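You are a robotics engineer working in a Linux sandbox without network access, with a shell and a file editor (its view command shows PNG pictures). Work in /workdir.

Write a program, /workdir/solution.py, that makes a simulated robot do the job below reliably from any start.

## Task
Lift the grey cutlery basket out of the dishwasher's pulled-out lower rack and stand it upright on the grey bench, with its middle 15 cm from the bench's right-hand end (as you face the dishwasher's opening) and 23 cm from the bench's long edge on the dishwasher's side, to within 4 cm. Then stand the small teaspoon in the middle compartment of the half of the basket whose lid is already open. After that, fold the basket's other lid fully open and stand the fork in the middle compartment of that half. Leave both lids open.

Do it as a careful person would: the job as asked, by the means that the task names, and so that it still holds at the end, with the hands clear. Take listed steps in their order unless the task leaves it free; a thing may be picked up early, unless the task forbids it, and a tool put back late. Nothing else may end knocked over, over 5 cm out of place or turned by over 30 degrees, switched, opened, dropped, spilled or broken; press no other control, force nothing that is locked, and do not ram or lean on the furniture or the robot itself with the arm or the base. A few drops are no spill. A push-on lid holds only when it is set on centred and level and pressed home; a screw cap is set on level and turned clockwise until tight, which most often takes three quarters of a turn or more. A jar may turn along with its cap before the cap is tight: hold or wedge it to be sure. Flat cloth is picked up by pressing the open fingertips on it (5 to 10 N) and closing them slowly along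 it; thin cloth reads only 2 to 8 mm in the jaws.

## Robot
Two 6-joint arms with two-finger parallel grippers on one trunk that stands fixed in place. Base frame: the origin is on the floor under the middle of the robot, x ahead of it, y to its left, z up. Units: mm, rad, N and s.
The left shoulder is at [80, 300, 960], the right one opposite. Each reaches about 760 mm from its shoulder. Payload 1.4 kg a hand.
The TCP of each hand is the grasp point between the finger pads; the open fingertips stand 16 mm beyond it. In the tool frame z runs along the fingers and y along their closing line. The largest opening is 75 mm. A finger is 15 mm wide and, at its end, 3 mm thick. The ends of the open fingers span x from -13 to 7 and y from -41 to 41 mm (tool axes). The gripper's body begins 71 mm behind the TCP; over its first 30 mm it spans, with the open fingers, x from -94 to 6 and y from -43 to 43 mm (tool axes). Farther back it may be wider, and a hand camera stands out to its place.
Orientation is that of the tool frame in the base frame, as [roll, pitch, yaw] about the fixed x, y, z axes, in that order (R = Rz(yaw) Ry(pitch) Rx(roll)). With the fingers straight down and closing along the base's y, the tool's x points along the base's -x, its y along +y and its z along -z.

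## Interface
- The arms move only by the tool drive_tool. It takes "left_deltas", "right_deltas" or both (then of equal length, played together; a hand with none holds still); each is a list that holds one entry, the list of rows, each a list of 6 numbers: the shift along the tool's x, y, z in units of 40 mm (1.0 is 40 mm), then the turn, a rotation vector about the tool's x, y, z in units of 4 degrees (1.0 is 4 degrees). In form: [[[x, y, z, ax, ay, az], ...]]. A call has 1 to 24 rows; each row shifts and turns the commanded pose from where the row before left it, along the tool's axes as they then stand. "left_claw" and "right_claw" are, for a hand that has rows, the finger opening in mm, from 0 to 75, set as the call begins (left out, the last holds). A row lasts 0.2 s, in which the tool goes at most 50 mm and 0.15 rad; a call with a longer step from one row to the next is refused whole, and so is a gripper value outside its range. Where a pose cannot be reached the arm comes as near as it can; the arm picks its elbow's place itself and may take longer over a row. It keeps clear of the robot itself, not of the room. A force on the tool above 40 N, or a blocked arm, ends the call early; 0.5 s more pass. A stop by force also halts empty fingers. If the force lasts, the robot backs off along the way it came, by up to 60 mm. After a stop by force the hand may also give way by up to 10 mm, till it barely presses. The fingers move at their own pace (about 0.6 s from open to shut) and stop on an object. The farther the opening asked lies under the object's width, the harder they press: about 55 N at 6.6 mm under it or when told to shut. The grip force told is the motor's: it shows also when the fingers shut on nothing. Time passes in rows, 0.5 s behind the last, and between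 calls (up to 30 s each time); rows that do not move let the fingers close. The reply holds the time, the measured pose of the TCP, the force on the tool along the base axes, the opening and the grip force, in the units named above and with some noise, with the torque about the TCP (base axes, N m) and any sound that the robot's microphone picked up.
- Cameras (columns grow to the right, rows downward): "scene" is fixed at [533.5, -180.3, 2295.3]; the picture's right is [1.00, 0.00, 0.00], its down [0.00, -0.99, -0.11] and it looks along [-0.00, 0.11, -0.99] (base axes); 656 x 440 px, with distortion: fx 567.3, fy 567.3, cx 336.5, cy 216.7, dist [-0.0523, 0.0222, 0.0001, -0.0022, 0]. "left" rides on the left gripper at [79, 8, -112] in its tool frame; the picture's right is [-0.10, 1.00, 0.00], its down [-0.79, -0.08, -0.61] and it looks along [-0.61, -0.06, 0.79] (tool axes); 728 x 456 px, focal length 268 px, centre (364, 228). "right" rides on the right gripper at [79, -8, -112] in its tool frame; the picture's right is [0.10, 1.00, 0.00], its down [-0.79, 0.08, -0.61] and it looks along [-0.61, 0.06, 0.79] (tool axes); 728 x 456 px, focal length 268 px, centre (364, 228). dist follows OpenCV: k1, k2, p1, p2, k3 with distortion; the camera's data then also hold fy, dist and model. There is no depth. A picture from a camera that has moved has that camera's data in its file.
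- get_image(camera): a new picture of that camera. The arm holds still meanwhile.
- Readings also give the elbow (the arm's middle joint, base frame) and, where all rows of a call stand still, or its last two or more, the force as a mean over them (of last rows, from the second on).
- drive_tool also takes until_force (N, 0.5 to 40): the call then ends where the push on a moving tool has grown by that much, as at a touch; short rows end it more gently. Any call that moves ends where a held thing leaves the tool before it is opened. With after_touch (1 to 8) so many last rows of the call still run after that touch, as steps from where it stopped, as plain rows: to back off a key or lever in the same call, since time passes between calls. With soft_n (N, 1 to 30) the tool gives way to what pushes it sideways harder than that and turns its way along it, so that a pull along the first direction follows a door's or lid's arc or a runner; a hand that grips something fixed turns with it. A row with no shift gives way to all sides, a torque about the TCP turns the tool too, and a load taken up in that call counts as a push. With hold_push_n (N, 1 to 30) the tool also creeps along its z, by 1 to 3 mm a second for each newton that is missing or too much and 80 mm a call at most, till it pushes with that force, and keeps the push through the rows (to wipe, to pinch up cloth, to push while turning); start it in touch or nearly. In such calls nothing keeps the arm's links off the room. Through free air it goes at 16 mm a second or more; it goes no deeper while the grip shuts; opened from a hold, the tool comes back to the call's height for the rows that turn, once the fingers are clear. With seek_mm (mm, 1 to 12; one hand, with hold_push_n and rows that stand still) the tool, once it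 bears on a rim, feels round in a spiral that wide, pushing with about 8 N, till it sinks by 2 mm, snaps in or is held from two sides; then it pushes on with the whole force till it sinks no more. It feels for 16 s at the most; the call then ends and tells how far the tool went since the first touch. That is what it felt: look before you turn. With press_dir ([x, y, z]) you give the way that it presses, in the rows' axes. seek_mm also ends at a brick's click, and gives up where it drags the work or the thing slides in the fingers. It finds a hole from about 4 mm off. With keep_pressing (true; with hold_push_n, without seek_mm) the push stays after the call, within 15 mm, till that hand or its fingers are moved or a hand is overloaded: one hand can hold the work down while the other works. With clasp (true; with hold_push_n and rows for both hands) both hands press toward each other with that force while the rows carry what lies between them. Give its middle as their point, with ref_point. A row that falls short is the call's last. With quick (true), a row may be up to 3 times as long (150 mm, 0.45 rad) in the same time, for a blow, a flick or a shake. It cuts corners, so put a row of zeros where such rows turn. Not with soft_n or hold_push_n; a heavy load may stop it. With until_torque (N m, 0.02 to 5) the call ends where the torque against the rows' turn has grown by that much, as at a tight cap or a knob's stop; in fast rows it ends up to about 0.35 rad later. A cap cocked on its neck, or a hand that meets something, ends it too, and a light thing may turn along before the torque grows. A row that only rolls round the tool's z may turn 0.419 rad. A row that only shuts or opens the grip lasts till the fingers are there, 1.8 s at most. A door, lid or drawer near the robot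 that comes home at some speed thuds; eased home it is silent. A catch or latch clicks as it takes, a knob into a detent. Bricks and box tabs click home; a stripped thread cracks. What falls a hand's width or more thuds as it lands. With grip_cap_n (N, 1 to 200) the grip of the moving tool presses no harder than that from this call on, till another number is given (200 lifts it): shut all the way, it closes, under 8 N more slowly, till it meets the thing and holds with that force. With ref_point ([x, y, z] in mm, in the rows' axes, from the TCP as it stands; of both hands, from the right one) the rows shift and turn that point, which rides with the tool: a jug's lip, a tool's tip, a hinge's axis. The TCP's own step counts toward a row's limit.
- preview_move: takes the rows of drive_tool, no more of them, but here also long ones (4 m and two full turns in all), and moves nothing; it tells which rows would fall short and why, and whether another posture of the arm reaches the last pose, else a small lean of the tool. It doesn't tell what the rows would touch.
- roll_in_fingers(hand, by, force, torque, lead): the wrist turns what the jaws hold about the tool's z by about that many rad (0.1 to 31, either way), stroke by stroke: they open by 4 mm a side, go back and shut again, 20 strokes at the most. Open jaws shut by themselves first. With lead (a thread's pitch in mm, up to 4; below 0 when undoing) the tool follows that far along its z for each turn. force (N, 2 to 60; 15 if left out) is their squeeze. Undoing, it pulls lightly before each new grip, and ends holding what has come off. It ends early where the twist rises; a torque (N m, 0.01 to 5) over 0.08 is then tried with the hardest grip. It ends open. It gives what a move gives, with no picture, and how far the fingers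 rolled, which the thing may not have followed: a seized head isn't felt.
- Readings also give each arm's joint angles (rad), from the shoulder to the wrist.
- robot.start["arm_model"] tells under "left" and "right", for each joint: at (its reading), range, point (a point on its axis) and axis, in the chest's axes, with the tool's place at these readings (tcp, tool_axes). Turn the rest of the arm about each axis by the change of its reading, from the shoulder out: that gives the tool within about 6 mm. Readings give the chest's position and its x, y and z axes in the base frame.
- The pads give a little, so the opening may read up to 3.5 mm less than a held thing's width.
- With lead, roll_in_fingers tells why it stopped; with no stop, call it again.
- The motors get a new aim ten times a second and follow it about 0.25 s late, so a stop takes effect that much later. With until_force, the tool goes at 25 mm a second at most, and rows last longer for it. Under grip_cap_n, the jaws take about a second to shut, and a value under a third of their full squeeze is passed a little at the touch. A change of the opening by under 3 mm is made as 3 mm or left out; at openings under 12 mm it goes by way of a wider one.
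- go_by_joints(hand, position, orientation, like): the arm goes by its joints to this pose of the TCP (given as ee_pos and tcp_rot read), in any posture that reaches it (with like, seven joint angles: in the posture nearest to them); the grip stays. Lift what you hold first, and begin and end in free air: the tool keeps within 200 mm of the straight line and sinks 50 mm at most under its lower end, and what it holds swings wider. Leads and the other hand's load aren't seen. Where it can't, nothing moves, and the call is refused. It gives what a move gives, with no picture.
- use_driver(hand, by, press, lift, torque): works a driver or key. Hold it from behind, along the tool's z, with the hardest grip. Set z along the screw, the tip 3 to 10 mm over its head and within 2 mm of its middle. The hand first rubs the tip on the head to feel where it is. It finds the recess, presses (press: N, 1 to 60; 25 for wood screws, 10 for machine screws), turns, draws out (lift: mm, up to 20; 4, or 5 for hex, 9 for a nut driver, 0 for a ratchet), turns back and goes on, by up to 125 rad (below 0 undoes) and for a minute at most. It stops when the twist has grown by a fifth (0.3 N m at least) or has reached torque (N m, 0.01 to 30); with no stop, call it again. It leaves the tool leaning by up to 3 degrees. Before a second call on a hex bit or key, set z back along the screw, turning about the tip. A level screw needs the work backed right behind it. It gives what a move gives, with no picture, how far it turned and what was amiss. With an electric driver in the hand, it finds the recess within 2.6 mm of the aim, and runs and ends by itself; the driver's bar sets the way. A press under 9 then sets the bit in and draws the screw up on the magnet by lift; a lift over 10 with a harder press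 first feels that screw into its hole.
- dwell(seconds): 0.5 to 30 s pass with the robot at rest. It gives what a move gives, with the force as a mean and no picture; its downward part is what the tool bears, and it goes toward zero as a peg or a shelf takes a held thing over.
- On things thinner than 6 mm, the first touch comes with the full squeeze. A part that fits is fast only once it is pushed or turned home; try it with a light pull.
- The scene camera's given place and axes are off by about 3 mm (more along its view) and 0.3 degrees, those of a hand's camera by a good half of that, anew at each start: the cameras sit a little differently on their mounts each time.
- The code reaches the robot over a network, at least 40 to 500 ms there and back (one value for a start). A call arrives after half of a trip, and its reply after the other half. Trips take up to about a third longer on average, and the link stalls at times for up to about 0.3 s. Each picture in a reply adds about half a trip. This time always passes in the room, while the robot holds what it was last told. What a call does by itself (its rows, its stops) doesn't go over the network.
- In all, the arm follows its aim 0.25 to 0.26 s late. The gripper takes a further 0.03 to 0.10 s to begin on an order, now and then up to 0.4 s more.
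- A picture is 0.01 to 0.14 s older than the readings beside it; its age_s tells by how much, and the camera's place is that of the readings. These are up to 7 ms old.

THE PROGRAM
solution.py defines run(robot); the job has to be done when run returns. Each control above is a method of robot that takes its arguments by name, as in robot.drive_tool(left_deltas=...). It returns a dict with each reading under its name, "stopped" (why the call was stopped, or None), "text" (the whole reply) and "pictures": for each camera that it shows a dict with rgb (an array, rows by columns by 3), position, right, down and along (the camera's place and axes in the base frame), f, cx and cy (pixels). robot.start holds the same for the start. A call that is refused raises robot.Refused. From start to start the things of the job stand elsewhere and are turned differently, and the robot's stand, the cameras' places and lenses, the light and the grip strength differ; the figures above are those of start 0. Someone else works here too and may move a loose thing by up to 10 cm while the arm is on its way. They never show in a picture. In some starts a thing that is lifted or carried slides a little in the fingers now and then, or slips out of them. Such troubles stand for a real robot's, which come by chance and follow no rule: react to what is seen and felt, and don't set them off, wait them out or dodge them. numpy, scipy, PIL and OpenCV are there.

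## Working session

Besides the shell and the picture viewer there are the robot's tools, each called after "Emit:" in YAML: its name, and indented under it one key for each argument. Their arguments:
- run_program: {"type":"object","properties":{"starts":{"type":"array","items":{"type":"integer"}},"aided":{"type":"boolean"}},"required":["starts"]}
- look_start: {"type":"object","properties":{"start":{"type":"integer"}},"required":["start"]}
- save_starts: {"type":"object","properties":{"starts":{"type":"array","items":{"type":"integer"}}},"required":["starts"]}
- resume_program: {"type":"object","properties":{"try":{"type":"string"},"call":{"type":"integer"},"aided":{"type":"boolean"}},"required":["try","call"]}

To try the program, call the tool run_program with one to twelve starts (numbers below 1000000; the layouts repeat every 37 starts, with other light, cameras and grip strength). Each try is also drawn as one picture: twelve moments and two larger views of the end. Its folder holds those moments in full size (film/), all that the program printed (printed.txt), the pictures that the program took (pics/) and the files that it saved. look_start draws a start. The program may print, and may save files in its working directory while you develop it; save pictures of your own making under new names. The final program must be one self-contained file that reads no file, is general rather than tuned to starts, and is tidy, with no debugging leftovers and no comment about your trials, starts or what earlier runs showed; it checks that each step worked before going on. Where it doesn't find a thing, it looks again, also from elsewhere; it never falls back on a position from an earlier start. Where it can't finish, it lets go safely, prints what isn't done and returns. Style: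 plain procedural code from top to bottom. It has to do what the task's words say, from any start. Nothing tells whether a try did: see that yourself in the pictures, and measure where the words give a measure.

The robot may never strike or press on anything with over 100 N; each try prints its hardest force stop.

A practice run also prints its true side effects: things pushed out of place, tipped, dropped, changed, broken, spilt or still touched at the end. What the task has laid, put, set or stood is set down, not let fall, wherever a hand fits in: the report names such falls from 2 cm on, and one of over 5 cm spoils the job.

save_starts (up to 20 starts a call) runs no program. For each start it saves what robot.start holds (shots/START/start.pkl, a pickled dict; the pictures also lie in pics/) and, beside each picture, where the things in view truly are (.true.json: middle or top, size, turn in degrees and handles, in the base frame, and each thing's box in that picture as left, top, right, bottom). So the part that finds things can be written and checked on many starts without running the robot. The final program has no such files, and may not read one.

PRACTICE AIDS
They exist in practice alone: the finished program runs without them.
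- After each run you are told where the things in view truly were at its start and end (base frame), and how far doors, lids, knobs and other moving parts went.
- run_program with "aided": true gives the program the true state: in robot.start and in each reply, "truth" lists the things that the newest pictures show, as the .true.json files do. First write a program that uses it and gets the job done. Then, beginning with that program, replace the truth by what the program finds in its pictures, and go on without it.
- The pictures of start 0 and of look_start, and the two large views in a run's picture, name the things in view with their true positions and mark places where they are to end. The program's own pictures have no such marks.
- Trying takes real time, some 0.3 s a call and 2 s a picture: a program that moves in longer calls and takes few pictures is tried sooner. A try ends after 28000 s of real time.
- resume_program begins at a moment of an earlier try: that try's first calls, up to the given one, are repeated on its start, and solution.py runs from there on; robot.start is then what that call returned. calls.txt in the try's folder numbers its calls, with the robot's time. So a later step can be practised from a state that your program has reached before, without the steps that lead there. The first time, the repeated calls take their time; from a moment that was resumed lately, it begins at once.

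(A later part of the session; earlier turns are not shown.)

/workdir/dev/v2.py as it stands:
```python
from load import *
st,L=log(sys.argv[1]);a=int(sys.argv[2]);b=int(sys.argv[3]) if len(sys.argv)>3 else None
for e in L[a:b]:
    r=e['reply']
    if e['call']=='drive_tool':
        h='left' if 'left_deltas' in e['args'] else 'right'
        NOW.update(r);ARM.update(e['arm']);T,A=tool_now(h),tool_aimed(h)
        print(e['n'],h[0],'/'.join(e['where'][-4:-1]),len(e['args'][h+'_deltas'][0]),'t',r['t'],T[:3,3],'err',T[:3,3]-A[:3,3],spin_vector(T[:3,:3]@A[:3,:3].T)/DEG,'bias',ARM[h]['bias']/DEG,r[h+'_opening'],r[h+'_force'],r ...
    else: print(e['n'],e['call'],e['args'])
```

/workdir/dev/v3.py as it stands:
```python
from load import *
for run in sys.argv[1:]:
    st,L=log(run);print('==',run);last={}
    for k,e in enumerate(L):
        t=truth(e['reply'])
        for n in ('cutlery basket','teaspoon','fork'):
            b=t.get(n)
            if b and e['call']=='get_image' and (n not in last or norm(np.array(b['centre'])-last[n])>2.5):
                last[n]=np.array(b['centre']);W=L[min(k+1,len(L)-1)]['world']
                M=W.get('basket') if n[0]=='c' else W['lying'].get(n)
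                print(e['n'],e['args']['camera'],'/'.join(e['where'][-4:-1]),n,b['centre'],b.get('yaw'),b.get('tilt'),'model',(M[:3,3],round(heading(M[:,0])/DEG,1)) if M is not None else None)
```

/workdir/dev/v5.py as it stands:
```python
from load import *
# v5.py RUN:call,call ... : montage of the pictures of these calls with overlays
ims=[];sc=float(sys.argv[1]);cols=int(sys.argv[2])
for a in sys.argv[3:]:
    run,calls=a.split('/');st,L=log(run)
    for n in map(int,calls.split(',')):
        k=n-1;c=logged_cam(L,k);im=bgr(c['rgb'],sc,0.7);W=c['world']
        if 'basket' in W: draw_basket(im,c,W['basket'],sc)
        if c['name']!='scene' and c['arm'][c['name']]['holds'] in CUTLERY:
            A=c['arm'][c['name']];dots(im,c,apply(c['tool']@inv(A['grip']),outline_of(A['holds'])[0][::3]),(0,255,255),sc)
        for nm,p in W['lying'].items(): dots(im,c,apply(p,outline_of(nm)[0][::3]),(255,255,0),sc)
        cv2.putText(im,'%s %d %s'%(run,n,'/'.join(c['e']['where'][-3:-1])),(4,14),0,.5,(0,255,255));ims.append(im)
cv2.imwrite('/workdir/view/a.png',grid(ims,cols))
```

View /workdir/runs/041_start1090/film.png

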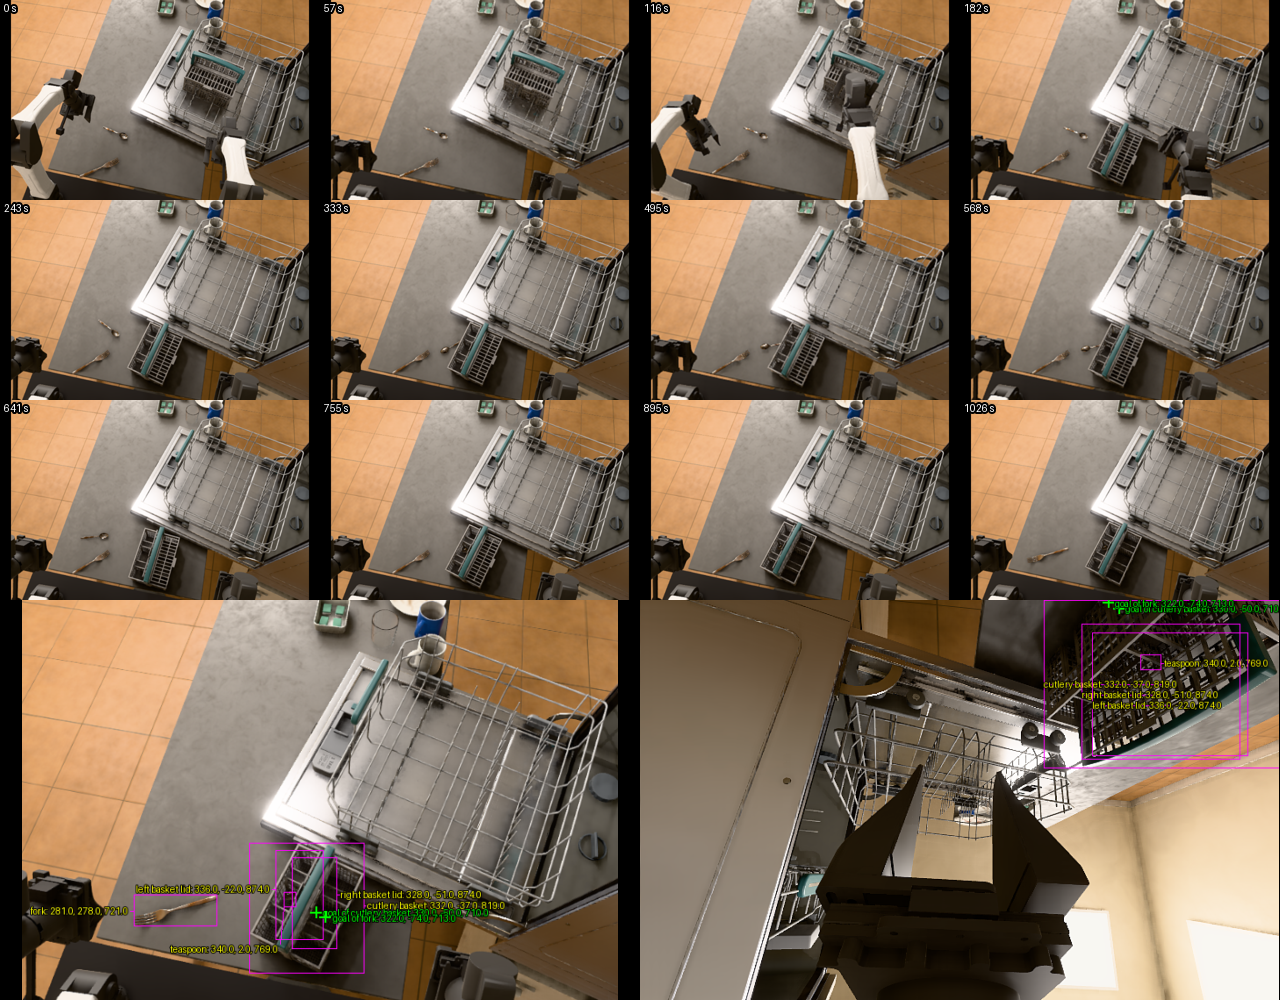

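```bash
cd /workdir; export OMP_NUM_THREADS=1 OPENBLAS_NUM_THREADS=1; python3 dev/v2.py 41:1090 312 385 | cut -c1-200 | grep -v "travel/settle"; python3 dev/v5.py 1 2 41:1090/301,314,330,343,356,381
```

```text
313 get_image {'camera': 'scene'}
314 r measure_basket/look_from/travel 13 t 792.7 [ 291.2 -152.1  960. ] err [-2.6 -0.7  1.5] [-0.3  0.2  0.3] bias [ 0.2 -0.2 -0.4  1.1  0.1 -0.7] 0.0 [-0.3, -0.8, 2.7]  
315 get_image {'camera': 'right'}
316 r attempt/open_lid/set_claw 3 t 795.3 [ 291.3 -152.4  959.9] err [-2.8 -0.7  1.4] [-0.3  0.2  0.3] bias [ 0.2 -0.2 -0.4  1.1  0.1 -0.7] 0.0 [-0.1, -0.3, 1.4]  
317 r attempt/open_lid/travel 24 t 801.5 [ 277.7 -167.   835.7] err [-2.6 -6.3  8.2] [-5.4 -3.7 -3.3] bias [ 0.2 -0.2 -0.4  1.1  0.1 -0.7] 0.0 [-1.0, 0.2, 3.6]  
318 r attempt/open_lid/travel 2 t 802.9 [ 282.5 -160.7  826.5] err [ 2.2 -0.  -1. ] [-0.4 -0.3  0. ] bias [ 0.2 -0.2 -0.4  1.1  0.1 -0.7] 0.0 [-0.1, -2.4, 3.3]  
323 r attempt/open_lid/glide 4 t 809.2 [ 287.7 -134.7  829. ] err [ 0.4 -0.1  0.4] [-0.1 -0.1  0.4] bias [ 0.1 -0.3 -0.7  1.4 -0.3 -1.1] 0.0 [0.9, -1.6, 4.2]  
324 r attempt/open_lid/glide 24 t 814.9 [305.2 -65.9 921.8] err [-0.1  1.3  0.7] [-0.4 -0.5  0.6] bias [ 0.1 -0.3 -0.7  1.4 -0.3 -1.1] 0.0 [-1.0, -0.7, 0.2]  
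325 r attempt/open_lid/glide 4 t 816.7 [ 294.  -110.4  925.6] err [ 0.4  0.6 -0.4] [-0.2 -0.4  0.4] bias [ 0.1 -0.3 -0.7  1.4 -0.3 -1.1] 0.0 [1.9, 2.5, -3.6]  
326 r look_from_above/park/travel 24 t 822.4 [ 205.6 -290.9 1074.6] err [15.7 11.6 -4.2] [ 4.2 -0.4 -0.4] bias [ 0.1 -0.3 -0.7  1.4 -0.3 -1.1] 0.0 [0.9, 3.0, -3.4]  
327 r look_from_above/park/travel 1 t 823.5 [ 183.2 -301.8 1082. ] err [-6.8  0.8  3.2] [-0.3  0.3  1. ] bias [ 0.1 -0.3 -0.7  1.4 -0.3 -1.1] 0.0 [0.2, 0.4, 1.0]  
328 get_image {'camera': 'scene'}
329 r measure_basket/look_from/travel 13 t 828.3 [ 272.1 -164.   965.8] err [-2.3  0.4  3.2] [-0.3 -0.2  0.4] bias [ 0.1 -0.3 -0.7  1.4 -0.3 -1.1] 0.0 [-0.5, -1.3, 1.7]  
330 get_image {'camera': 'right'}
331 r attempt/open_lid/set_claw 3 t 831.0 [ 272.1 -164.   965.7] err [-2.4  0.5  3.1] [-0.3 -0.1  0.4] bias [ 0.1 -0.3 -0.7  1.4 -0.3 -1.1] 0.0 [-0.9, -1.4, 0.2]  
332 r attempt/open_lid/travel 24 t 837.4 [ 307.7 -181.8  867.5] err [ 24.4 -29.   37.9] [-17.9 -14.5  -4.5] bias [ 0.1 -0.3 -0.7  1.4 -0.3 -1.1] 0.0 [-0.4, 1.2, 3.0]  
333 r attempt/open_lid/travel 9 t 840.1 [ 285.9 -152.9  830.1] err [ 2.5 -0.1  0.5] [-0.3 -0.7  0.4] bias [ 0.1 -0.3 -0.7  1.4 -0.3 -1.1] 0.0 [-0.2, -0.8, 2.7]  
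335 r attempt/open_lid/glide 4 t 843.0 [ 287.8 -126.4  832.7] err [-2.3  0.2  1.6] [0.3 0.2 0.2] bias [ 0.1  0.4  0.  -0.5 -0.3  0.2] 0.0 [0.4, -2.3, 1.6]  
336 r open_lid/glide/settle 1 t 844.1 [ 290.4 -126.   831.6] err [0.3 0.6 0.5] [ 0.4 -0.2  0.5] bias [ 0.   0.4 -0.4 -0.  -0.1 -0.1] 0.0 [0.2, -3.1, 4.2]  
337 r attempt/open_lid/glide 24 t 849.9 [307.9 -58.4 923.6] err [ 0.4  0.9 -1.1] [-0.2  0.   0.2] bias [ 0.   0.4 -0.4 -0.  -0.1 -0.1] 0.0 [-1.9, -1.0, 1.9]  
338 r attempt/open_lid/glide 4 t 851.6 [ 297.3 -102.6  928. ] err [ 1.2  0.7 -1.5] [-0.1  0.2 -0.1] bias [ 0.   0.4 -0.4 -0.  -0.1 -0.1] 0.0 [2.0, 3.0, -4.7]  
339 r look_from_above/park/travel 24 t 857.4 [ 213.4 -290.7 1072.2] err [23.5 11.9 -6.6] [ 4.3 -1.2 -1.4] bias [ 0.   0.4 -0.4 -0.  -0.1 -0.1] 0.0 [0.3, 0.4, -2.0]  
340 r look_from_above/park/travel 1 t 858.5 [ 191.1 -302.5 1079.1] err [1.3 0.1 0.3] [ 0.  -0.  -0.1] bias [ 0.   0.4 -0.4 -0.  -0.1 -0.1] 0.0 [-0.4, 2.1, -2.7]  
341 get_image {'camera': 'scene'}
342 r measure_basket/look_from/travel 13 t 863.4 [ 273.4  -84.8 1014.2] err [ 0.6  0.9 -0.6] [-0.3  0.  -0.2] bias [ 0.   0.4 -0.4 -0.  -0.1 -0.1] 0.0 [-2.1, -2.1, -0.5]  
343 get_image {'camera': 'right'}
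344 r attempt/open_lid/set_claw 3 t 866.0 [ 273.7  -84.9 1014.4] err [ 0.7  1.  -0.4] [-0.3  0.  -0.2] bias [ 0.   0.4 -0.4 -0.  -0.1 -0.1] 0.0 [-2.0, -1.9, -1.4]  
345 r attempt/open_lid/travel 24 t 872.8 [ 335.8 -128.   925.9] err [ 50.8   7.5 101.2] [-10.6 -43.9  -0.1] bias [ 0.   0.4 -0.4 -0.  -0.1 -0.1] 0.0 [2.5, -2.0, 0.1]  
346 r attempt/open_lid/travel 9 t 875.5 [ 287.5 -135.   824.8] err [2.4 0.5 0.1] [ 0.2 -0.7 -0.1] bias [ 0.   0.4 -0.4 -0.  -0.1 -0.1] 0.0 [-1.1, -2.1, 4.3]  
349 r attempt/open_lid/glide 4 t 879.6 [ 293.1 -109.4  826.6] err [ 1.2 -0.   0.3] [ 0.2  0.1 -0.1] bias [ 0.   0.  -0.3  0.1 -0.   0. ] 0.0 [-1.5, 1.7, -3.6]  
350 r attempt/open_lid/glide 24 t 885.4 [311.1 -41.5 920.5] err [1.4 0.7 0.7] [ 0.2  0.3 -0.2] bias [ 0.   0.  -0.3  0.1 -0.   0. ] 0.0 [-2.3, -2.5, 3.2]  
351 r attempt/open_lid/glide 4 t 887.1 [299.7 -84.6 924.6] err [ 1.6  1.6 -0. ] [-0.  -0.2 -0.2] bias [ 0.   0.  -0.3  0.1 -0.   0. ] 0.0 [1.8, 3.1, -4.8]  
352 r look_from_above/park/travel 24 t 892.8 [ 252.1 -267.8 1062.5] err [ 62.3  34.9 -16.3] [11.9 -2.7 -3.6] bias [ 0.   0.  -0.3  0.1 -0.   0. ] 0.0 [-0.9, 1.7, -3.3]  
353 r look_from_above/park/travel 3 t 894.3 [ 189.2 -301.4 1080.1] err [-0.6  1.3  1.3] [-0.1 -0.5  0.1] bias [ 0.   0.  -0.3  0.1 -0.   0. ] 0.0 [1.0, 3.3, -3.9]  
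354 get_image {'camera': 'scene'}
355 r measure_basket/look_from/travel 13 t 898.9 [ 278.2  -81.8 1019. ] err [-0.2  1.5  0.6] [ 0.1 -0.2 -0.2] bias [ 0.   0.  -0.3  0.1 -0.   0. ] 0.0 [0.1, -1.0, 0.7]  
356 get_image {'camera': 'right'}
357 r place_basket/shift_basket/travel 12 t 903.0 [342.9  -6.5 987. ] err [0.2 1.6 2.4] [ 0.4 -0.3 -0.1] bias [ 0.   0.  -0.3  0.1 -0.   0. ] 49.7 [-7.4, -6.3, -4.5]  
358 r place_basket/shift_basket/glide 2 t 904.3 [346.5  -8.  965.6] err [0.1 1.  2.7] [ 0.  -0.1 -0.2] bias [ 0.   0.  -0.3  0.1 -0.   0. ] 49.7 [2.4, 2.7, 1.0]  
359 r shift_basket/glide/settle 1 t 905.5 [346.9  -8.  960.8] err [ 0.5  1.1 -2. ] [ 0.  -0.1  0.2] bias [-0.1 -0.2  0.5 -0.5 -0.1 -0.3] 49.7 [5.8, 7.6, 1.9]  
360 r shift_basket/glide/settle 1 t 906.5 [346.2 -10.4 961.6] err [-0.2 -1.3 -1.2] [-0.3  0.3 -0.2] bias [-0.2 -0.3  0.4 -0.1 -0.1 -0.2] 49.7 [2.8, 3.0, 0.4]  
361 r shift_basket/glide/settle 1 t 907.7 [347.1  -7.8 963. ] err [0.7 1.3 0.1] [ 0.2 -0.3  0. ] bias [-0.  -0.5  0.3 -0.3 -0.1 -0.2] 49.7 [2.4, 2.8, 0.9]  
362 r place_basket/shift_basket/glide 4 t 909.6 [350.9  -9.6 937. ] err [-0.2  0.7  1.7] [ 0.1 -0.5  0.1] bias [-0.  -0.5  0.3 -0.3 -0.1 -0.2] 49.7 [-4.0, -4.5, -1.3]  
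363 r shift_basket/take_hold/set_claw 3 t 911.4 [350.9 -11.4 935.4] err [-0.2 -1.   0.2] [-0.1 -0.1  0.2] bias [-0.  -0.5  0.3 -0.3 -0.1 -0.2] 18.4 [0.4, 0.3, 0.4]  
364 r place_basket/shift_basket/glide 2 t 912.6 [350.7 -11.6 942.7] err [-0.4 -1.3 -4.6] [-0.6  0.3  0.1] bias [-0.  -0.5  0.3 -0.3 -0.1 -0.2] 18.4 [-3.6, -3.7, -3.6]  
365 r shift_basket/glide/settle 1 t 913.8 [351.  -10.7 944.2] err [-0.1 -0.4 -3.1] [-0.4  0.2 -0.1] bias [-0.  -0.8 -0.1 -0.1 -0.3 -0.1] 18.4 [-2.8, -2.5, -6.1]  
366 r shift_basket/glide/settle 1 t 914.9 [350.8 -10.4 945.1] err [-0.3 -0.1 -2.2] [-0.4  0.1  0.3] bias [-0.1 -1.1 -0.3 -0.  -0.4 -0.2] 18.4 [-3.2, -4.1, -6.1]  
367 r shift_basket/glide/settle 1 t 916.0 [351.8 -10.7 945.9] err [ 0.7 -0.4 -1.4] [-0.1  0.1 -0.2] bias [-0.2 -1.3 -0.3  0.  -0.6 -0. ] 18.4 [4.0, 4.3, -2.4]  
368 r place_basket/shift_basket/glide 4 t 917.7 [353.4 -35.3 947.8] err [ 1.8 -0.4  0.4] [ 0.3 -0.1 -0.3] bias [-0.2 -1.3 -0.3  0.  -0.6 -0. ] 18.4 [6.6, 6.4, 0.2]  
369 r place_basket/shift_basket/glide 1 t 919.0 [353.3 -34.9 947.4] err [1.7 0.  0.1] [ 0.3 -0.1 -0.2] bias [-0.2 -1.3 -0.3  0.  -0.6 -0. ] 18.4 [1.5, 0.6, -4.0]  
370 r shift_basket/sink_to_touch/glide 1 t 920.1 [353.6 -35.4 944.7] err [ 2.  -0.5  1.4] [ 0.2 -0.2 -0.1] bias [-0.2 -1.3 -0.3  0.  -0.6 -0. ] 18.4 [4.9, 4.8, -1.1]  
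371 r shift_basket/sink_to_touch/glide 1 t 921.3 [353.3 -35.5 940.7] err [ 1.7 -0.6  1.4] [ 0.2 -0.1 -0.1] bias [-0.2 -1.3 -0.3  0.  -0.6 -0. ] 18.4 [3.5, 4.3, -1.5]  
372 r shift_basket/sink_to_touch/glide 1 t 922.4 [353.7 -35.7 937.4] err [ 2.  -0.8  2.1] [ 0.2 -0.2 -0. ] bias [-0.2 -1.3 -0.3  0.  -0.6 -0. ] 18.4 [3.6, 4.1, -1.0]  
373 r shift_basket/sink_to_touch/glide 1 t 923.5 [353.3 -35.2 936.7] err [ 1.6 -0.3  5.4] [ 0.2 -0.2 -0. ] bias [-0.2 -1.3 -0.3  0.  -0.6 -0. ] 18.4 [4.0, 4.7, 2.1]  
374 r shift_basket/sink_to_touch/glide 1 t 924.7 [353.3 -35.  936.4] err [ 1.6 -0.   9.2] [ 0.3 -0.3  0. ] bias [-0.2 -1.3 -0.3  0.  -0.6 -0. ] 18.4 [8.0, 5.8, 4.5]  
375 r place_basket/shift_basket/let_go 2 t 926.0 [352.9 -36.  937.1] err [-0.4 -1.   0.6] [-0.  -0.1  0. ] bias [-0.2 -1.3 -0.3  0.  -0.6 -0. ] 18.4 [-2.2, -2.2, -4.9]  
376 r shift_basket/let_go/set_claw 3 t 927.7 [353.3 -34.8 938.3] err [0.  0.1 1.9] [ 0.5  0.  -0.1] bias [-0.2 -1.3 -0.3  0.  -0.6 -0. ] 45.4 [-0.9, 0.1, -2.9]  
377 r place_basket/shift_basket/glide 5 t 929.6 [345.  -32.4 993.2] err [0.4 0.6 7.5] [ 1.1 -0.6 -0.3] bias [-0.2 -1.3 -0.3  0.  -0.6 -0. ] 45.4 [-0.3, -0.7, -1.4]  
378 r look_from_above/park/travel 19 t 934.3 [ 186. -300. 1083.] err [-3.7  2.8  4.1] [ 0.6 -1.8 -0. ] bias [-0.2 -1.3 -0.3  0.  -0.6 -0. ] 45.4 [0.2, 4.1, 1.5]  
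379 get_image {'camera': 'scene'}
380 r measure_basket/look_from/travel 24 t 941.4 [ 251.5 -197.6  988.5] err [-2.9 -1.3 15.2] [-19.  -13.8  11.2] bias [-0.2 -1.3 -0.3  0.  -0.6 -0. ] 45.4 [0.2, 1.1, 0.3]  
381 r measure_basket/look_from/travel 6 t 943.6 [ 254.7 -195.3  977.4] err [0.3 1.  4. ] [-0.1 -1.1 -0.3] bias [-0.2 -1.3 -0.3  0.  -0.6 -0. ] 45.4 [-0.3, -0.1, 0.8]  
382 get_image {'camera': 'right'}
383 r look_from_above/park/travel 24 t 950.2 [ 214.1 -252.9 1041.4] err [ 24.4  50.  -37.5] [ 25.8   3.5 -19. ] bias [-0.2 -1.3 -0.3  0.  -0.6 -0. ] 45.4 [-0.5, -2.2, -1.6]  
384 r look_from_above/park/travel 5 t 952.1 [ 188.  -300.8 1083. ] err [-1.8  2.2  4.2] [ 0.5 -1.7 -0.3] bias [-0.2 -1.3 -0.3  0.  -0.6 -0. ] 45.4 [0.1, -2.5, -3.7]  
385 get_image {'camera': 'scene'}Traceback (most recent call last):
  File "/workdir/dev/v5.py", line 7, in <module>
    k=n-1;c=logged_cam(L,k);im=bgr(c['rgb'],sc,0.7);W=c['world']
            ~~~~~~~~~~^^^^^
  File "/workdir/dev/load.py", line 62, in logged_cam
    e=L[k];h=e['args']['camera'];c=camera_of(e['reply'],h);nx=L[min(k+1,len(L)-1)];c.update(e=e,world=nx['world'],arm=nx['arm'])
             ~~~~~~~~~^^^^^^^^^^
KeyError: 'camera'
```

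```bash
cd /workdir; cat parts/20_vision.py
```

```text
# ---------------------------------------------------------------- pictures

def camera_of(reply, name):
    """A picture with its lens and its pose, whose axes are the picture's right, down and along.

    Its light is the logarithm of its colours, with tint counting more than shade, and NaN where the hand hides the room.
    """
    picture = reply['pictures'][name]
    rgb, axes = np.asarray(picture['rgb'], np.float32), np.array([picture['right'], picture['down'], picture['along']]).T
    lens = np.array([[picture['f'], 0, picture['cx']], [0, picture.get('fy', picture['f']), picture['cy']], [0, 0, 1]])
    light = np.log(cv2.GaussianBlur(rgb, (0, 0), 0.6) + 8)
    return {'name': name, 'rgb': rgb, 'light': 5 * light - 4 * light.mean(2, keepdims=True), 'lens': lens,
            'dist': np.array(picture.get('dist', np.zeros(5)), float), 'pose': pose_of(picture['position'], spin(spin_vector(axes)))}


def project(cam, points):
    local = apply(inv(cam['pose']), points)
    x, y = np.moveaxis(np.clip(local[..., :2] / np.maximum(local[..., 2:], 1e-3), -3, 3), -1, 0)
    k1, k2, p1, p2, k3 = cam['dist']
    r2 = x * x + y * y
    gain = 1 + r2 * (k1 + r2 * (k2 + r2 * k3))
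    bent = [x * gain + 2 * p1 * x * y + p2 * (r2 + 2 * x * x), y * gain + 2 * p2 * x * y + p1 * (r2 + 2 * y * y)]
    return np.stack(bent, -1) * np.diag(cam['lens'])[:2] + cam['lens'][:2, 2]


def rays(cam, pixels):
    flat = cv2.undistortPoints(np.asarray(pixels, float).reshape(-1, 1, 2), cam['lens'], cam['dist'])[:, 0]
    return unit(np.c_[flat, np.ones(len(flat))]) @ cam['pose'][:3, :3].T


def on_level(cam, pixels, height):
    way, eye = rays(cam, pixels), cam['pose'][:3, 3]
    return eye + way * (height - eye[2]) / way[:, 2:]


def sample(image, pixels):
    """The image at a two-dimensional array of pixel places; NaN outside it."""
    return cv2.remap(image, pixels.astype(np.float32), None, cv2.INTER_LINEAR,
                     borderMode=cv2.BORDER_CONSTANT, borderValue=(np.nan,) * 4)


def blank(cam, image, points):
    """Fills the image with NaN where the camera sees the body that the points span."""
    cv2.fillConvexPoly(image, cv2.convexHull(np.int32(project(cam, np.reshape(points, (-1, 3))))), (np.nan,) * 3)


def corners(xs, ys, zs):
    return np.transpose(combinations(xs, ys, zs))


def hide_hand(cam, tool, opening):
    """Marks the part of a hand camera's picture that shows the hand itself."""
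    finger = np.array([[7, -2, 18], [7, 6, 18], [-10, -2, 18], [8, 26, -48], [8, 30, -72], [8, -2, -72], [-95, -2, -55]]) + [0, opening / 2, 0]
    for part in (finger, finger * [1, -1, 1], corners([-95, 10], [-48, 48], [-65, -150])):
        blank(cam, cam['light'], apply(tool, part))


def in_view(cam, pixels):
    return np.isfinite(sample(cam['light'], pixels[None])[0, :, 0])


def edge_misfit(cam):
    """A function that tells how far each straight edge in the picture is from running in given directions."""
    grey = np.uint8(255 * (cam['rgb'].mean(2) / 255) ** 0.7)
    ends = cv2.createLineSegmentDetector().detect(grey)[0][:, 0]
    length = norm(ends[:, :2] - ends[:, 2:], axis=1)
    useful = (length > 18) & in_view(cam, (ends[:, :2] + ends[:, 2:]) / 2)
    ends, length = ends[useful], length[useful]
    first, second = rays(cam, ends[:, :2]), rays(cam, ends[:, 2:])
    normal, middle = unit(np.cross(first, second)), unit(first + second)

    def misfit(directions):
        error = directions @ normal.T / np.sqrt(np.maximum(1 - (directions @ middle.T) ** 2, 0.01))
        return np.take_along_axis(error, np.abs(error).argmin(-2)[..., None, :], -2)[..., 0, :]
    return misfit, length


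def level_directions(cam):
    """Yaws in a quarter turn, and how much straight edge runs along or across each."""
    misfit, length = edge_misfit(cam)
    yaws = np.arange(0, 90, 0.1) * DEG
    return yaws, np.exp(-(misfit(turn(2, -yaws)[:, :2]) / 0.015) ** 2) @ length


def camera_twist(cam, yaws):
    """The small rotation that squares the picture with the room's edges, and its covariance."""
    misfit, length = edge_misfit(cam)
    room = np.vstack([turn(2, -yaw)[:2] for yaw in yaws] + [[0, 0, 1]])
    tries = np.mgrid[-9:10, -9:10, -9:10].reshape(3, -1).T * DEG
    support = np.concatenate([np.exp(-(misfit(room @ spin(part)) / 0.015) ** 2) @ length for part in np.array_split(tries, 20)])
    fit = least_squares(lambda twist: misfit(room @ spin(twist)) * np.sqrt(length) / 0.04, tries[support.argmax()], loss='cauchy')
    return fit.x, inv(fit.jac.T @ fit.jac + np.eye(3))


# ---------------------------------------------------------------- finding the basket and the furniture

def teal_patches(cam):
    """The outlines of the teal things in the picture, as arrays of pixel places; faint or tiny ones are left out."""
    red, green, blue = cv2.split(np.log(cv2.GaussianBlur(cam['rgb'], (0, 0), 0.7) + 6))
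    teal = np.minimum(green, blue + 0.4) - red
    teal = (teal - np.percentile(teal[teal < 0.16], 75)) * (blue < green + 0.34)
    nearby = cv2.dilate(teal, np.ones((5, 5)))
    fine = np.uint8(cv2.resize(teal - np.maximum(0.12, 0.3 * nearby), None, fx=2, fy=2) > 0)
    outlines = [outline[:, 0] for outline in cv2.findContours(fine, cv2.RETR_EXTERNAL, cv2.CHAIN_APPROX_NONE)[0]]
    outlines = [outline for outline in outlines if nearby[outline[:, 1] // 2, outline[:, 0] // 2].mean() > 0.17]
    least = 60 + 0.04 * max(map(cv2.contourArea, outlines), default=0)
    return [outline / 2 - 0.25 for outline in outlines if cv2.contourArea(outline) > least]


def handle_distance(points):
    """Signed distance from points in the basket's frame to its arched handle."""
    x, y, z = np.abs(points[..., 0]), np.abs(points[..., 1]), points[..., 2]
    arch = np.abs(np.maximum(z - BAR_MIDDLE + BAR_BOW * (y / POST) ** 2, y - POST))
    across, through = x - 6.8, np.maximum(arch - 2.3, 131 - z)
    return np.hypot(np.maximum(across, 0), np.maximum(through, 0)) + np.minimum(np.maximum(across, through), 0) - 3.4


def nearest_to_handle(basket, eyes, ways):
    """For each ray, the point where it comes closest to the handle, in the basket's frame."""
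    eyes, ways = apply(inv(basket), eyes)[:, None], (ways @ basket[:3, :3])[:, None]
    depth = np.sum(([0, 0, 180] - eyes) * ways, -1)
    for steps in (np.arange(-130, 131, 4), np.arange(-3, 3.1, 0.75)):
        points = eyes + (depth + steps)[..., None] * ways
        depth = depth + steps[handle_distance(points).argmin(1), None]
    return (eyes + depth[..., None] * ways)[:, 0], depth[:, 0]


def outline_rays(cam, basket, within):
    """For the teal outlines near the handle: eye, ray, outward direction and angle per pixel, one row a point."""
    rows = [np.zeros((0, 10))]
    for outline in teal_patches(cam):
        outward = unit(np.roll(outline, -4, 0) - np.roll(outline, 4, 0) + 1e-6)[:, ::-1] * [-1, 1]
        chosen = np.flatnonzero(in_view(cam, outline + 2 * outward))[::1 + len(outline) // 400]
        if len(chosen) > 20:
            way = rays(cam, outline[chosen])
            eye, beside = np.tile(cam['pose'][:3, 3], (len(way), 1)), rays(cam, (outline + outward)[chosen]) - way
            near = handle_distance(nearest_to_handle(basket, eye, way)[0]) < within
            rows.append(np.c_[eye, way, unit(beside), norm(beside, axis=1)][near & (near.mean() > 0.3)])
    return np.vstack(rows)


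def fit_basket(cam, basket, spread):
    """The basket's pose from the outline of its handle, or None.

    spread tells how far the guess may be off: along the basket's x, y and z, then about them.
    A seventh unknown is by how many pixels the light makes the handle look stouter.
    """
    rows = outline_rays(cam, basket, 2.5 * spread[0] + 10)
    if len(rows) < 60:
        return None
    bar, change, spread = pose_of([0, 0, BAR_MIDDLE]), np.zeros(7), np.r_[spread, 0.4]
    for loose in np.r_[np.geomspace(1.5 * spread[0], 0.3, 24), [0.3] * 6]:
        found = basket @ bar @ pose_of(change[:3], spin(change[3:6])) @ inv(bar)
        points, depth = nearest_to_handle(found, rows[:, :3], rows[:, 3:6])
        pixel = np.abs(depth) * rows[:, 9]
        error = handle_distance(points) - change[6] * pixel
        normal = handle_distance(points[:, None] + 0.3 * np.eye(3)) - handle_distance(points[:, None] - 0.3 * np.eye(3))
        way, outward = rows[:, 3:6] @ found[:3, :3], rows[:, 6:9] @ found[:3, :3]
        normal = unit(normal - way * np.sum(normal * way, 1, keepdims=True) + 1e-9)
        agrees = np.sum(normal * outward, 1) > 0.6
        slope, scale = np.c_[normal, np.cross(points - bar[:3, 3], normal), pixel], np.hypot(loose, 0.7 * pixel)
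        weight = 0.2 * agrees / (scale * (1 + (error / scale / 1.5) ** 2)) ** 2
        stiffness = slope.T @ (slope * weight[:, None]) + np.diag(1 / np.square(spread))
        change = change + np.linalg.solve(stiffness, slope.T @ (weight * error) - change / np.square(spread))
    close = agrees & (np.abs(error) < 0.6 + pixel)
    covered = len(np.unique(points[close, 1] // 10))
    fit_basket.info = close.mean(), change[6], covered, found  #D
    return found if close.mean() > 0.35 and covered > 13 else None


def hinge(basket, half, angle):
    """The frame of the lid of one half (+1 or -1): x runs from the hinge to the tab, z is the lid's upper face."""
    return basket @ upright([half * HINGE[0], 0, HINGE[1]], np.pi * (half < 0)) @ pose_of([0, 0, 0], turn(1, -angle))


def lid_angle(cam, basket, half):
    """The angle at which the grid of the lid fits the picture best, and how well it fits there."""
    ribs = [(x, y, 0, 0, 1) for x in (10, 24, 45, 58) for y in np.arange(-97.5, 98, 15)]
    bars = [(x, y, 0, 1, 0) for x in (35, LID_WIDTH - 1.5) for y in np.arange(-90, 91, 15)]
    grid = np.array(ribs + bars)
    across, along = 4.5 * grid[:, [3, 4, 2]], 4 * grid[:, [4, 3, 2]]
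    shifts = np.mgrid[-3:3.1:1.5, -4:4.1:1.33, 0:1].reshape(3, -1).T[:, None]
    light = cam['light'].mean(2)
    fits = []
    for angle in np.arange(-2, 92, 0.75) * DEG:
        lid = hinge(basket, half, angle)
        middle, *round_it = (sample(light, project(cam, apply(lid, grid[:, :3] + shifts + step)))
                             for step in (0, across, -across, along, -along))
        change = np.tanh(np.abs(np.array(round_it) - middle) / 0.3)
        fits.append((np.nan_to_num(change[:2].min(0) - change[2:].mean(0)).mean(1).max(), angle))
    return max(fits)[::-1]


def teal_bars(cam, line, height=0):
    """Poses at which a line of points that runs along y lies on teal, with none beside it or beyond its ends; the best first."""
    teal = np.zeros(cam['rgb'].shape[:2], np.float32)
    for outline in teal_patches(cam):
        cv2.fillPoly(teal, [np.int32(outline * 16)], 1, shift=4)
    pixels = np.argwhere(teal)[:, ::-1]
    if not len(pixels):
        return []
    middle = line[len(line) // 2]
    places = on_level(cam, np.random.default_rng(0).permutation(pixels)[:1500], height + middle[2]) - middle
    poses = upright(places[:, None], np.arange(0, 180, 4) * DEG).reshape(-1, 4, 4)
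    points = np.vstack([line, line[::2] + [26, 0, 0], line[::2] - [26, 0, 0], line[[0, -1]] + [[0, -22, 0], [0, 22, 0]]])
    weights = np.r_[np.full(len(line), 1 / len(line)), np.full(len(line) + 1, -1 / len(line)), -0.15, -0.15]
    seen = sample(cv2.GaussianBlur(teal, (0, 0), 1.5), project(cam, apply_each(poses, points)).reshape(len(places), -1, 2))
    fit, bars = np.nan_to_num(seen).reshape(len(poses), -1) @ weights, []
    while fit.max() > 0.35 and len(bars) < 5:
        best = poses[fit.argmax()]
        same = (norm(poses[:, :3, 3] - best[:3, 3], axis=1) < 100) & (np.abs(poses[:, :3, 0] @ best[:3, 0]) > 0.8)
        bars.append(pose_of(poses[same & (fit > fit.max() - 0.04), :3, 3].mean(0), best[:3, :3]))
        fit[same] = 0
    return bars


def facing(pose, axis, way):
    """The pose, turned half round if need be so that the axis has a part along the way."""
    return pose @ upright([0, 0, 0], np.pi * (pose[:3, axis] @ way < 0))


def find_dishwasher(cam):
    """Poses of the lower rack's grip (y points the way the rack is pulled out) and of the basket behind it."""
    yaws, support = level_directions(cam)
    grips = teal_bars(cam, RACK_GRIP)
    for handle in teal_bars(cam, HANDLE, RACK_FLOOR):
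        for grip in grips:
            behind, aside, _ = np.abs(apply(inv(grip), handle[:3, 3]))
            if 100 < behind < 300 and aside < 140 and abs(grip[:3, 0] @ handle[:3, 0]) < 0.5:
                off = (yaws - heading(grip[:, 1]) + np.pi / 4) % (np.pi / 2) - np.pi / 4
                washer = upright(grip[:3, 3], heading(grip[:, 1]) + off[np.argmax(support * (np.abs(off) < 7 * DEG))])
                basket = fit_basket(cam, facing(handle, 0, -handle[:3, 3]), FROM_ABOVE)
                if basket is not None:
                    return facing(washer, 1, (grip - handle)[:3, 3]), basket
    return None


def find_bench(cam, washer):
    """Pose of the bench top's corner between its right-hand end and its edge on the dishwasher's side.

    x runs along that edge and y across the bench.
    """
    yaws, support = level_directions(cam)
    off = (yaws - heading(washer[:, 0]) + np.pi / 4) % (np.pi / 2) - np.pi / 4
    rgb = cam['rgb'].copy()
    blank(cam, rgb, apply(washer, corners([-315, 315], [-500, 150], [BENCH_TOP, 820])))
    for hand in SIDE:
        blank(cam, rgb, np.array(links(hand, read_joints(hand))[2:4])[:, None] + corners(*[[-45, 45]] * 3))
    x, y = np.meshgrid(np.arange(-1000, 600, 2.0), np.arange(-600, 900, 2.0))
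    span, best, corner = BENCH_WIDTH // 2, 60, None
    for _ in range(3):
        peak = off[support.argmax()]
        support = support * (np.abs(off - peak) > 4 * DEG)
        frame = upright(washer[:3, 3] + [0, 0, BENCH_TOP], heading(washer[:, 0]) + peak)
        places = apply(frame, np.stack([x, y, 0 * x], -1))
        front = (np.abs(apply(inv(washer), places)[..., :2] - [0, 260]) < [350, 80]).all(2)
        view = cv2.GaussianBlur(sample(rgb, project(cam, places)), (0, 0), 1)
        light = np.log(view.mean(2) + 4)
        tint = (view[..., 0] - view[..., 2]) / (view.sum(2) + 12)
        unlike = np.maximum(np.abs(tint - np.nanmedian(tint[front])) / 0.14, (np.nanmedian(light[front]) - light) / 1.8)
        grey = np.clip(1.5 - 2 * unlike, 0, 1)
        end = np.nansum(grey[:, 4:] - grey[:, :-4], 0)
        edge = np.nansum((grey[4:] - grey[:-4])[:, end.argmax():], 1)
        edges = edge[:-span] - edge[span:]
        if min(end.max(), edges.max()) > best:
            best, corner = min(end.max(), edges.max()), frame @ pose_of([x[0, end.argmax() + 2], y[edges.argmax() + 2, 0], 0])
    return corner
```

```bash
cd /workdir; export OMP_NUM_THREADS=1 OPENBLAS_NUM_THREADS=1; python3 dev/v5.py 1 2 41:1090/301,315,330,343,356,382; cat dev/v5.py
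```

```text
from load import *
# v5.py RUN:call,call ... : montage of the pictures of these calls with overlays
ims=[];sc=float(sys.argv[1]);cols=int(sys.argv[2])
for a in sys.argv[3:]:
    run,calls=a.split('/');st,L=log(run)
    for n in map(int,calls.split(',')):
        k=n-1;c=logged_cam(L,k);im=bgr(c['rgb'],sc,0.7);W=c['world']
        if 'basket' in W: draw_basket(im,c,W['basket'],sc)
        if c['name']!='scene' and c['arm'][c['name']]['holds'] in CUTLERY:
            A=c['arm'][c['name']];dots(im,c,apply(c['tool']@inv(A['grip']),outline_of(A['holds'])[0][::3]),(0,255,255),sc)
        for nm,p in W['lying'].items(): dots(im,c,apply(p,outline_of(nm)[0][::3]),(255,255,0),sc)
        cv2.putText(im,'%s %d %s'%(run,n,'/'.join(c['e']['where'][-3:-1])),(4,14),0,.5,(0,255,255));ims.append(im)
cv2.imwrite('/workdir/view/a.png',grid(ims,cols))
```

View /workdir/view/a.png

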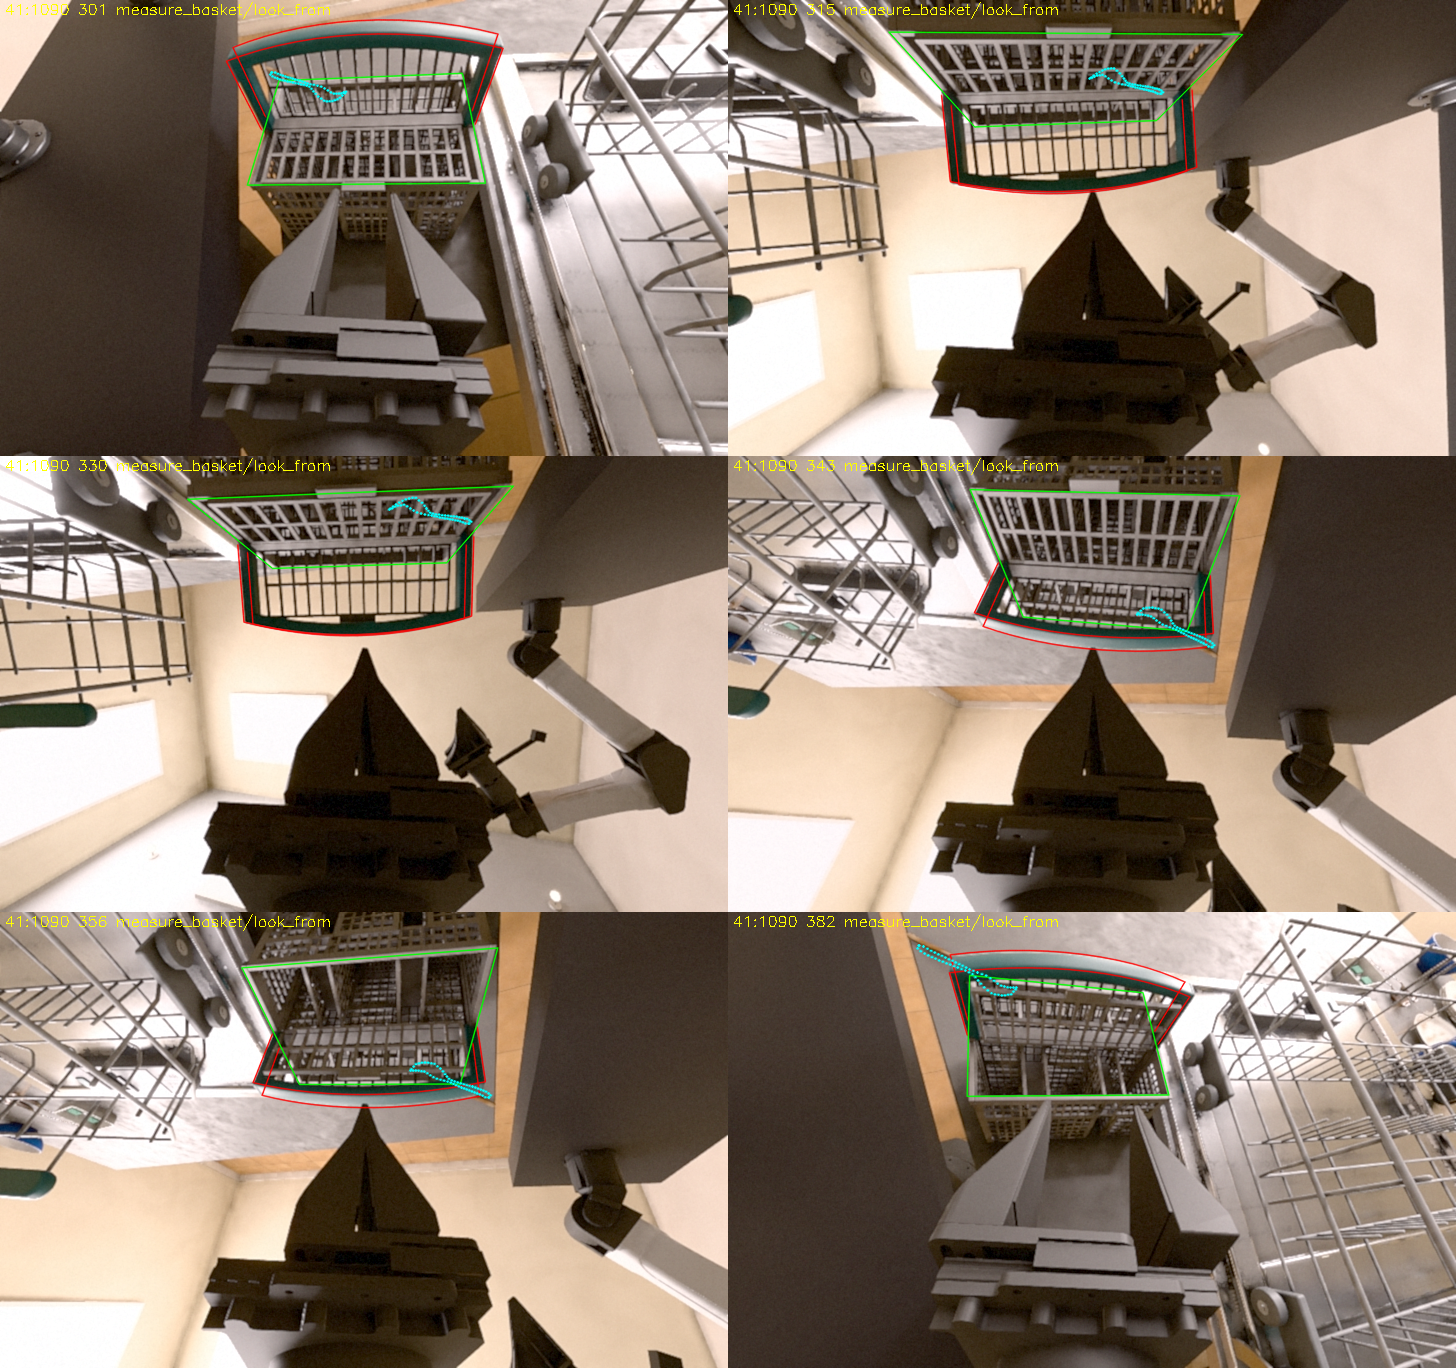

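```bash
cd /workdir; for f in runs/02[5-9]_*/printed.txt runs/04*/printed.txt; do n=$(grep -c swept $f); echo -n "$(basename $(dirname $f) | sed 's/_start/:/')=$n "; done; echo; export OMP_NUM_THREADS=1 OPENBLAS_NUM_THREADS=1; python3 dev/v2.py 41:134 100 122 | cut -c1-200; python3 dev/v3.py 41:134 | cut -c1-200; python3 dev/v5.py 1 2 41:134/106,119
```

```text
025:37=1 025:42=1 025:45=1 025:49=0 025:51=1 025:60=0 025:64=0 025:91=1 026:37=0 026:42=0 026:45=0 026:49=0 026:51=0 026:53=0 026:64=0 026:91=0 027:37=0 027:42=0 027:45=0 027:49=0 027:51=0 027:53=0 027:64=0 027:91=0 028:37=0 028:42=0 028:45=0 028:49=0 028:51=0 028:53=0 028:64=0 028:91=0 029:38=1 029:39=1 029:40=1 029:41=1 029:43=1 029:44=1 029:46=0 029:47=1 029:48=1 029:50=1 029:59=0 029:97=0 040:1045=5 040:1078=1 040:1156=1 040:1168=1 040:1186=2 040:133=0 040:134=0 040:46=1 040:59=0 040:60=0 040:96=0 040:97=1 041:1078=1 041:1079=1 041:1083=1 041:1090=4 041:133=1 041:134=0 041:43=1 041:46=1 041:59=2 041:60=1 041:96=1 041:97=1 
101 r place_basket/take_basket/glide 17 t 196.2 [ 362.8 -691.5 1217.4] err [  4.1  -5.7 -35.3] [ 4.4  3.2 -0. ] bias [-0.1  0.6 -0.3 -0.1 -0.1  0.2] 13.3 [-1.9, 2.8, -6.1]  
102 r place_basket/set_basket_down/glide 24 t 202.2 [ 276.6 -408.6 1228.1] err [-160.7 -285.1  -23.4] [   0.6   -1.8 -110.5] bias [-0.1  0.6 -0.3 -0.1 -0.1  0.2] 12.9 [2.2, 0.0, -4.1]  
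103 r place_basket/set_basket_down/glide 24 t 207.9 [ 342.7 -224.8 1230.4] err [ -94.6 -101.4  -21.1] [ -0.5   1.3 -50.7] bias [-0.1  0.6 -0.3 -0.1 -0.1  0.2] 12.9 [-2.6, -0.6, -7.7]  
104 r place_basket/set_basket_down/glide 16 t 212.0 [ 446.4 -125.  1236.6] err [  9.   -1.6 -14.9] [-1.9  1.1 -1.6] bias [-0.1  0.6 -0.3 -0.1 -0.1  0.2] 12.9 [-10.0, 4.2, -10.7]  
105 r place_basket/set_basket_down/glide 8 t 214.5 [ 440.7 -123.6 1130.8] err [  3.3  -0.1 -11.3] [-1.6  0.7 -1.1] bias [-0.1  0.6 -0.3 -0.1 -0.1  0.2] 12.9 [1.0, -1.0, -0.7]  
106 get_image {'camera': 'scene'}
107 r place_basket/set_basket_down/glide 2 t 216.3 [ 434.9 -121.9 1121.9] err [ 2.9 -2.9 -1.6] [-0.5 -1.4 -0.7] bias [-0.1  0.6 -0.3 -0.1 -0.1  0.2] 12.9 [5.0, -4.0, 1.9]  
108 r place_basket/set_basket_down/glide 5 t 218.2 [ 427.4 -123.2 1078.9] err [-4.6 -4.2 25. ] [ 2.9 -4.9  2.5] bias [-0.1  0.6 -0.3 -0.1 -0.1  0.2] 12.9 [-1.8, -2.7, 6.2]  
109 r recover/come_free/set_claw 3 t 219.7 [ 427.4 -123.2 1078.7] err [-4.6 -4.2 24.8] [ 2.9 -4.9  2.5] bias [-0.1  0.6 -0.3 -0.1 -0.1  0.2] 12.9 [-2.5, -2.4, 6.7]  
110 r recover/come_free/retrace 24 t 225.3 [ 371.2 -190.4 1236.3] err [ 12.5 495.4 136.6] [  1.4  10.6 119.5] bias [-0.1  0.6 -0.3 -0.1 -0.1  0.2] 12.9 [3.1, -0.6, 0.7]  
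111 r recover/come_free/retrace 24 t 231.0 [ 276.6 -365.2 1231.2] err [-82.1 320.6 131.5] [ 2.9  6.1 54.6] bias [-0.1  0.6 -0.3 -0.1 -0.1  0.2] 12.9 [0.6, 2.2, 0.1]  
112 r recover/come_free/retrace 24 t 236.6 [ 338.7 -637.4 1216.4] err [-20.   48.4 116.7] [4.6 4.9 6.7] bias [-0.1  0.6 -0.3 -0.1 -0.1  0.2] 12.9 [-3.5, 3.1, -6.0]  
113 r recover/come_free/retrace 18 t 241.1 [ 351.2 -688.5 1122.7] err [-7.4 -2.7 23. ] [-2.8 -1.7 -1.3] bias [-0.1  0.6 -0.3 -0.1 -0.1  0.2] 14.3 [-4.6, 4.1, 5.6]  
114 r come_free/sink_to_touch/glide 1 t 242.1 [ 350.4 -688.4 1122.1] err [-8.3 -2.6 26.4] [-3.3 -2.1 -1.4] bias [-0.1  0.6 -0.3 -0.1 -0.1  0.2] 14.3 [-4.2, 4.1, 7.2]  
115 r recover/come_free/let_go 2 t 243.4 [ 349.2 -689.3 1123.6] err [-1.2 -1.   1.5] [-0.1 -0.1 -0.3] bias [-0.1  0.6 -0.3 -0.1 -0.1  0.2] 14.3 [-1.9, 2.2, 0.9]  
116 r come_free/let_go/set_claw 3 t 245.0 [ 349.4 -689.2 1123.8] err [-1.  -0.8  1.7] [-0.2 -0.1 -0.1] bias [-0.1  0.6 -0.3 -0.1 -0.1  0.2] 45.5 [0.8, 0.5, 2.0]  
117 l look_from_above/park/travel 24 t 250.7 [ 240.7  293.1 1087.3] err [41.8 -9.2 12.5] [-0.1 -1.3 -3.8] bias [-0.1  0.4 -0.3 -0.3 -0.2 -0.3] 40.2 [1.2, -1.0, 3.7]  
118 l look_from_above/park/travel 2 t 251.9 [ 200.4  303.4 1076.7] err [1.5 1.1 1.9] [ 0.  -0.7  0.3] bias [-0.1  0.4 -0.3 -0.3 -0.2 -0.3] 40.2 [1.5, -2.4, 0.4]  
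119 r look_from_above/park/travel 24 t 258.2 [ 256.6 -310.2 1079.5] err [ 62.9 -18.9   2.2] [  3.2  -7.5 -14.9] bias [-0.1  0.6 -0.3 -0.1 -0.1  0.2] 45.5 [-0.1, -2.3, -0.1]  
120 r look_from_above/park/travel 3 t 259.6 [ 192.9 -291.9 1076.9] err [-0.7 -0.7 -0.3] [ 0.2  0.  -0.6] bias [-0.1  0.6 -0.3 -0.1 -0.1  0.2] 45.5 [-0.4, -1.5, -1.2]  
121 get_image {'camera': 'scene'}
122 r measure_basket/look_from/travel 15 t 271.5 [ 239.5 -583.1 1106.1] err [-1.2 -2.  -3.1] [0.4 0.4 0.1] bias [-0.1  0.6 -0.3 -0.1 -0.1  0.2] 45.5 [0.0, 3.9, -5.1]  
== 41:134
3 scene get_bearings/survey/look_from_above cutlery basket [361.0, -695.0, 946.0] 120.0 0 model (array([ 361.6, -696.6,  837.1]), np.float64(120.2))
3 scene get_bearings/survey/look_from_above teaspoon [547.0, -156.0, 717.0] -123.0 0 model None
3 scene get_bearings/survey/look_from_above fork [419.0, 12.0, 721.0] 76.0 0 model None
40 right make_room/pick_up/sight_held_piece teaspoon [546.0, -162.0, 782.0] -124.0 3 model None
60 left make_room/pick_up/look_from teaspoon [656.0, -293.0, 717.0] 166.0 0 model (array([ 645.6, -280.5,  710. ]), np.float64(165.0))
78 left make_room/pick_up/sight_held_piece fork [419.0, 12.0, 795.0] 76.0 1 model None
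93 right measure_lid/measure_basket/look_from fork [560.0, -29.0, 721.0] 135.0 0 model (array([560.8, -25.9, 710. ]), np.float64(135.0))
106 scene place_basket/set_basket_down/sight_held_basket cutlery basket [446.0, -137.0, 1026.0] -87.0 10 model (array([ 360.8, -692.6,  839.4]), np.float64(120.1))
121 scene place_basket/find_basket/look_from_above cutlery basket [340.0, -690.0, 1014.0] 121.0 0 model (array([ 331.2, -708.4,  837. ]), np.float64(120.5))Traceback (most recent call last):
  File "/workdir/dev/v5.py", line 7, in <module>
    k=n-1;c=logged_cam(L,k);im=bgr(c['rgb'],sc,0.7);W=c['world']
            ~~~~~~~~~~^^^^^
  File "/workdir/dev/load.py", line 62, in logged_cam
    e=L[k];h=e['args']['camera'];c=camera_of(e['reply'],h);nx=L[min(k+1,len(L)-1)];c.update(e=e,world=nx['world'],arm=nx['arm'])
             ~~~~~~~~~^^^^^^^^^^
KeyError: 'camera'
```

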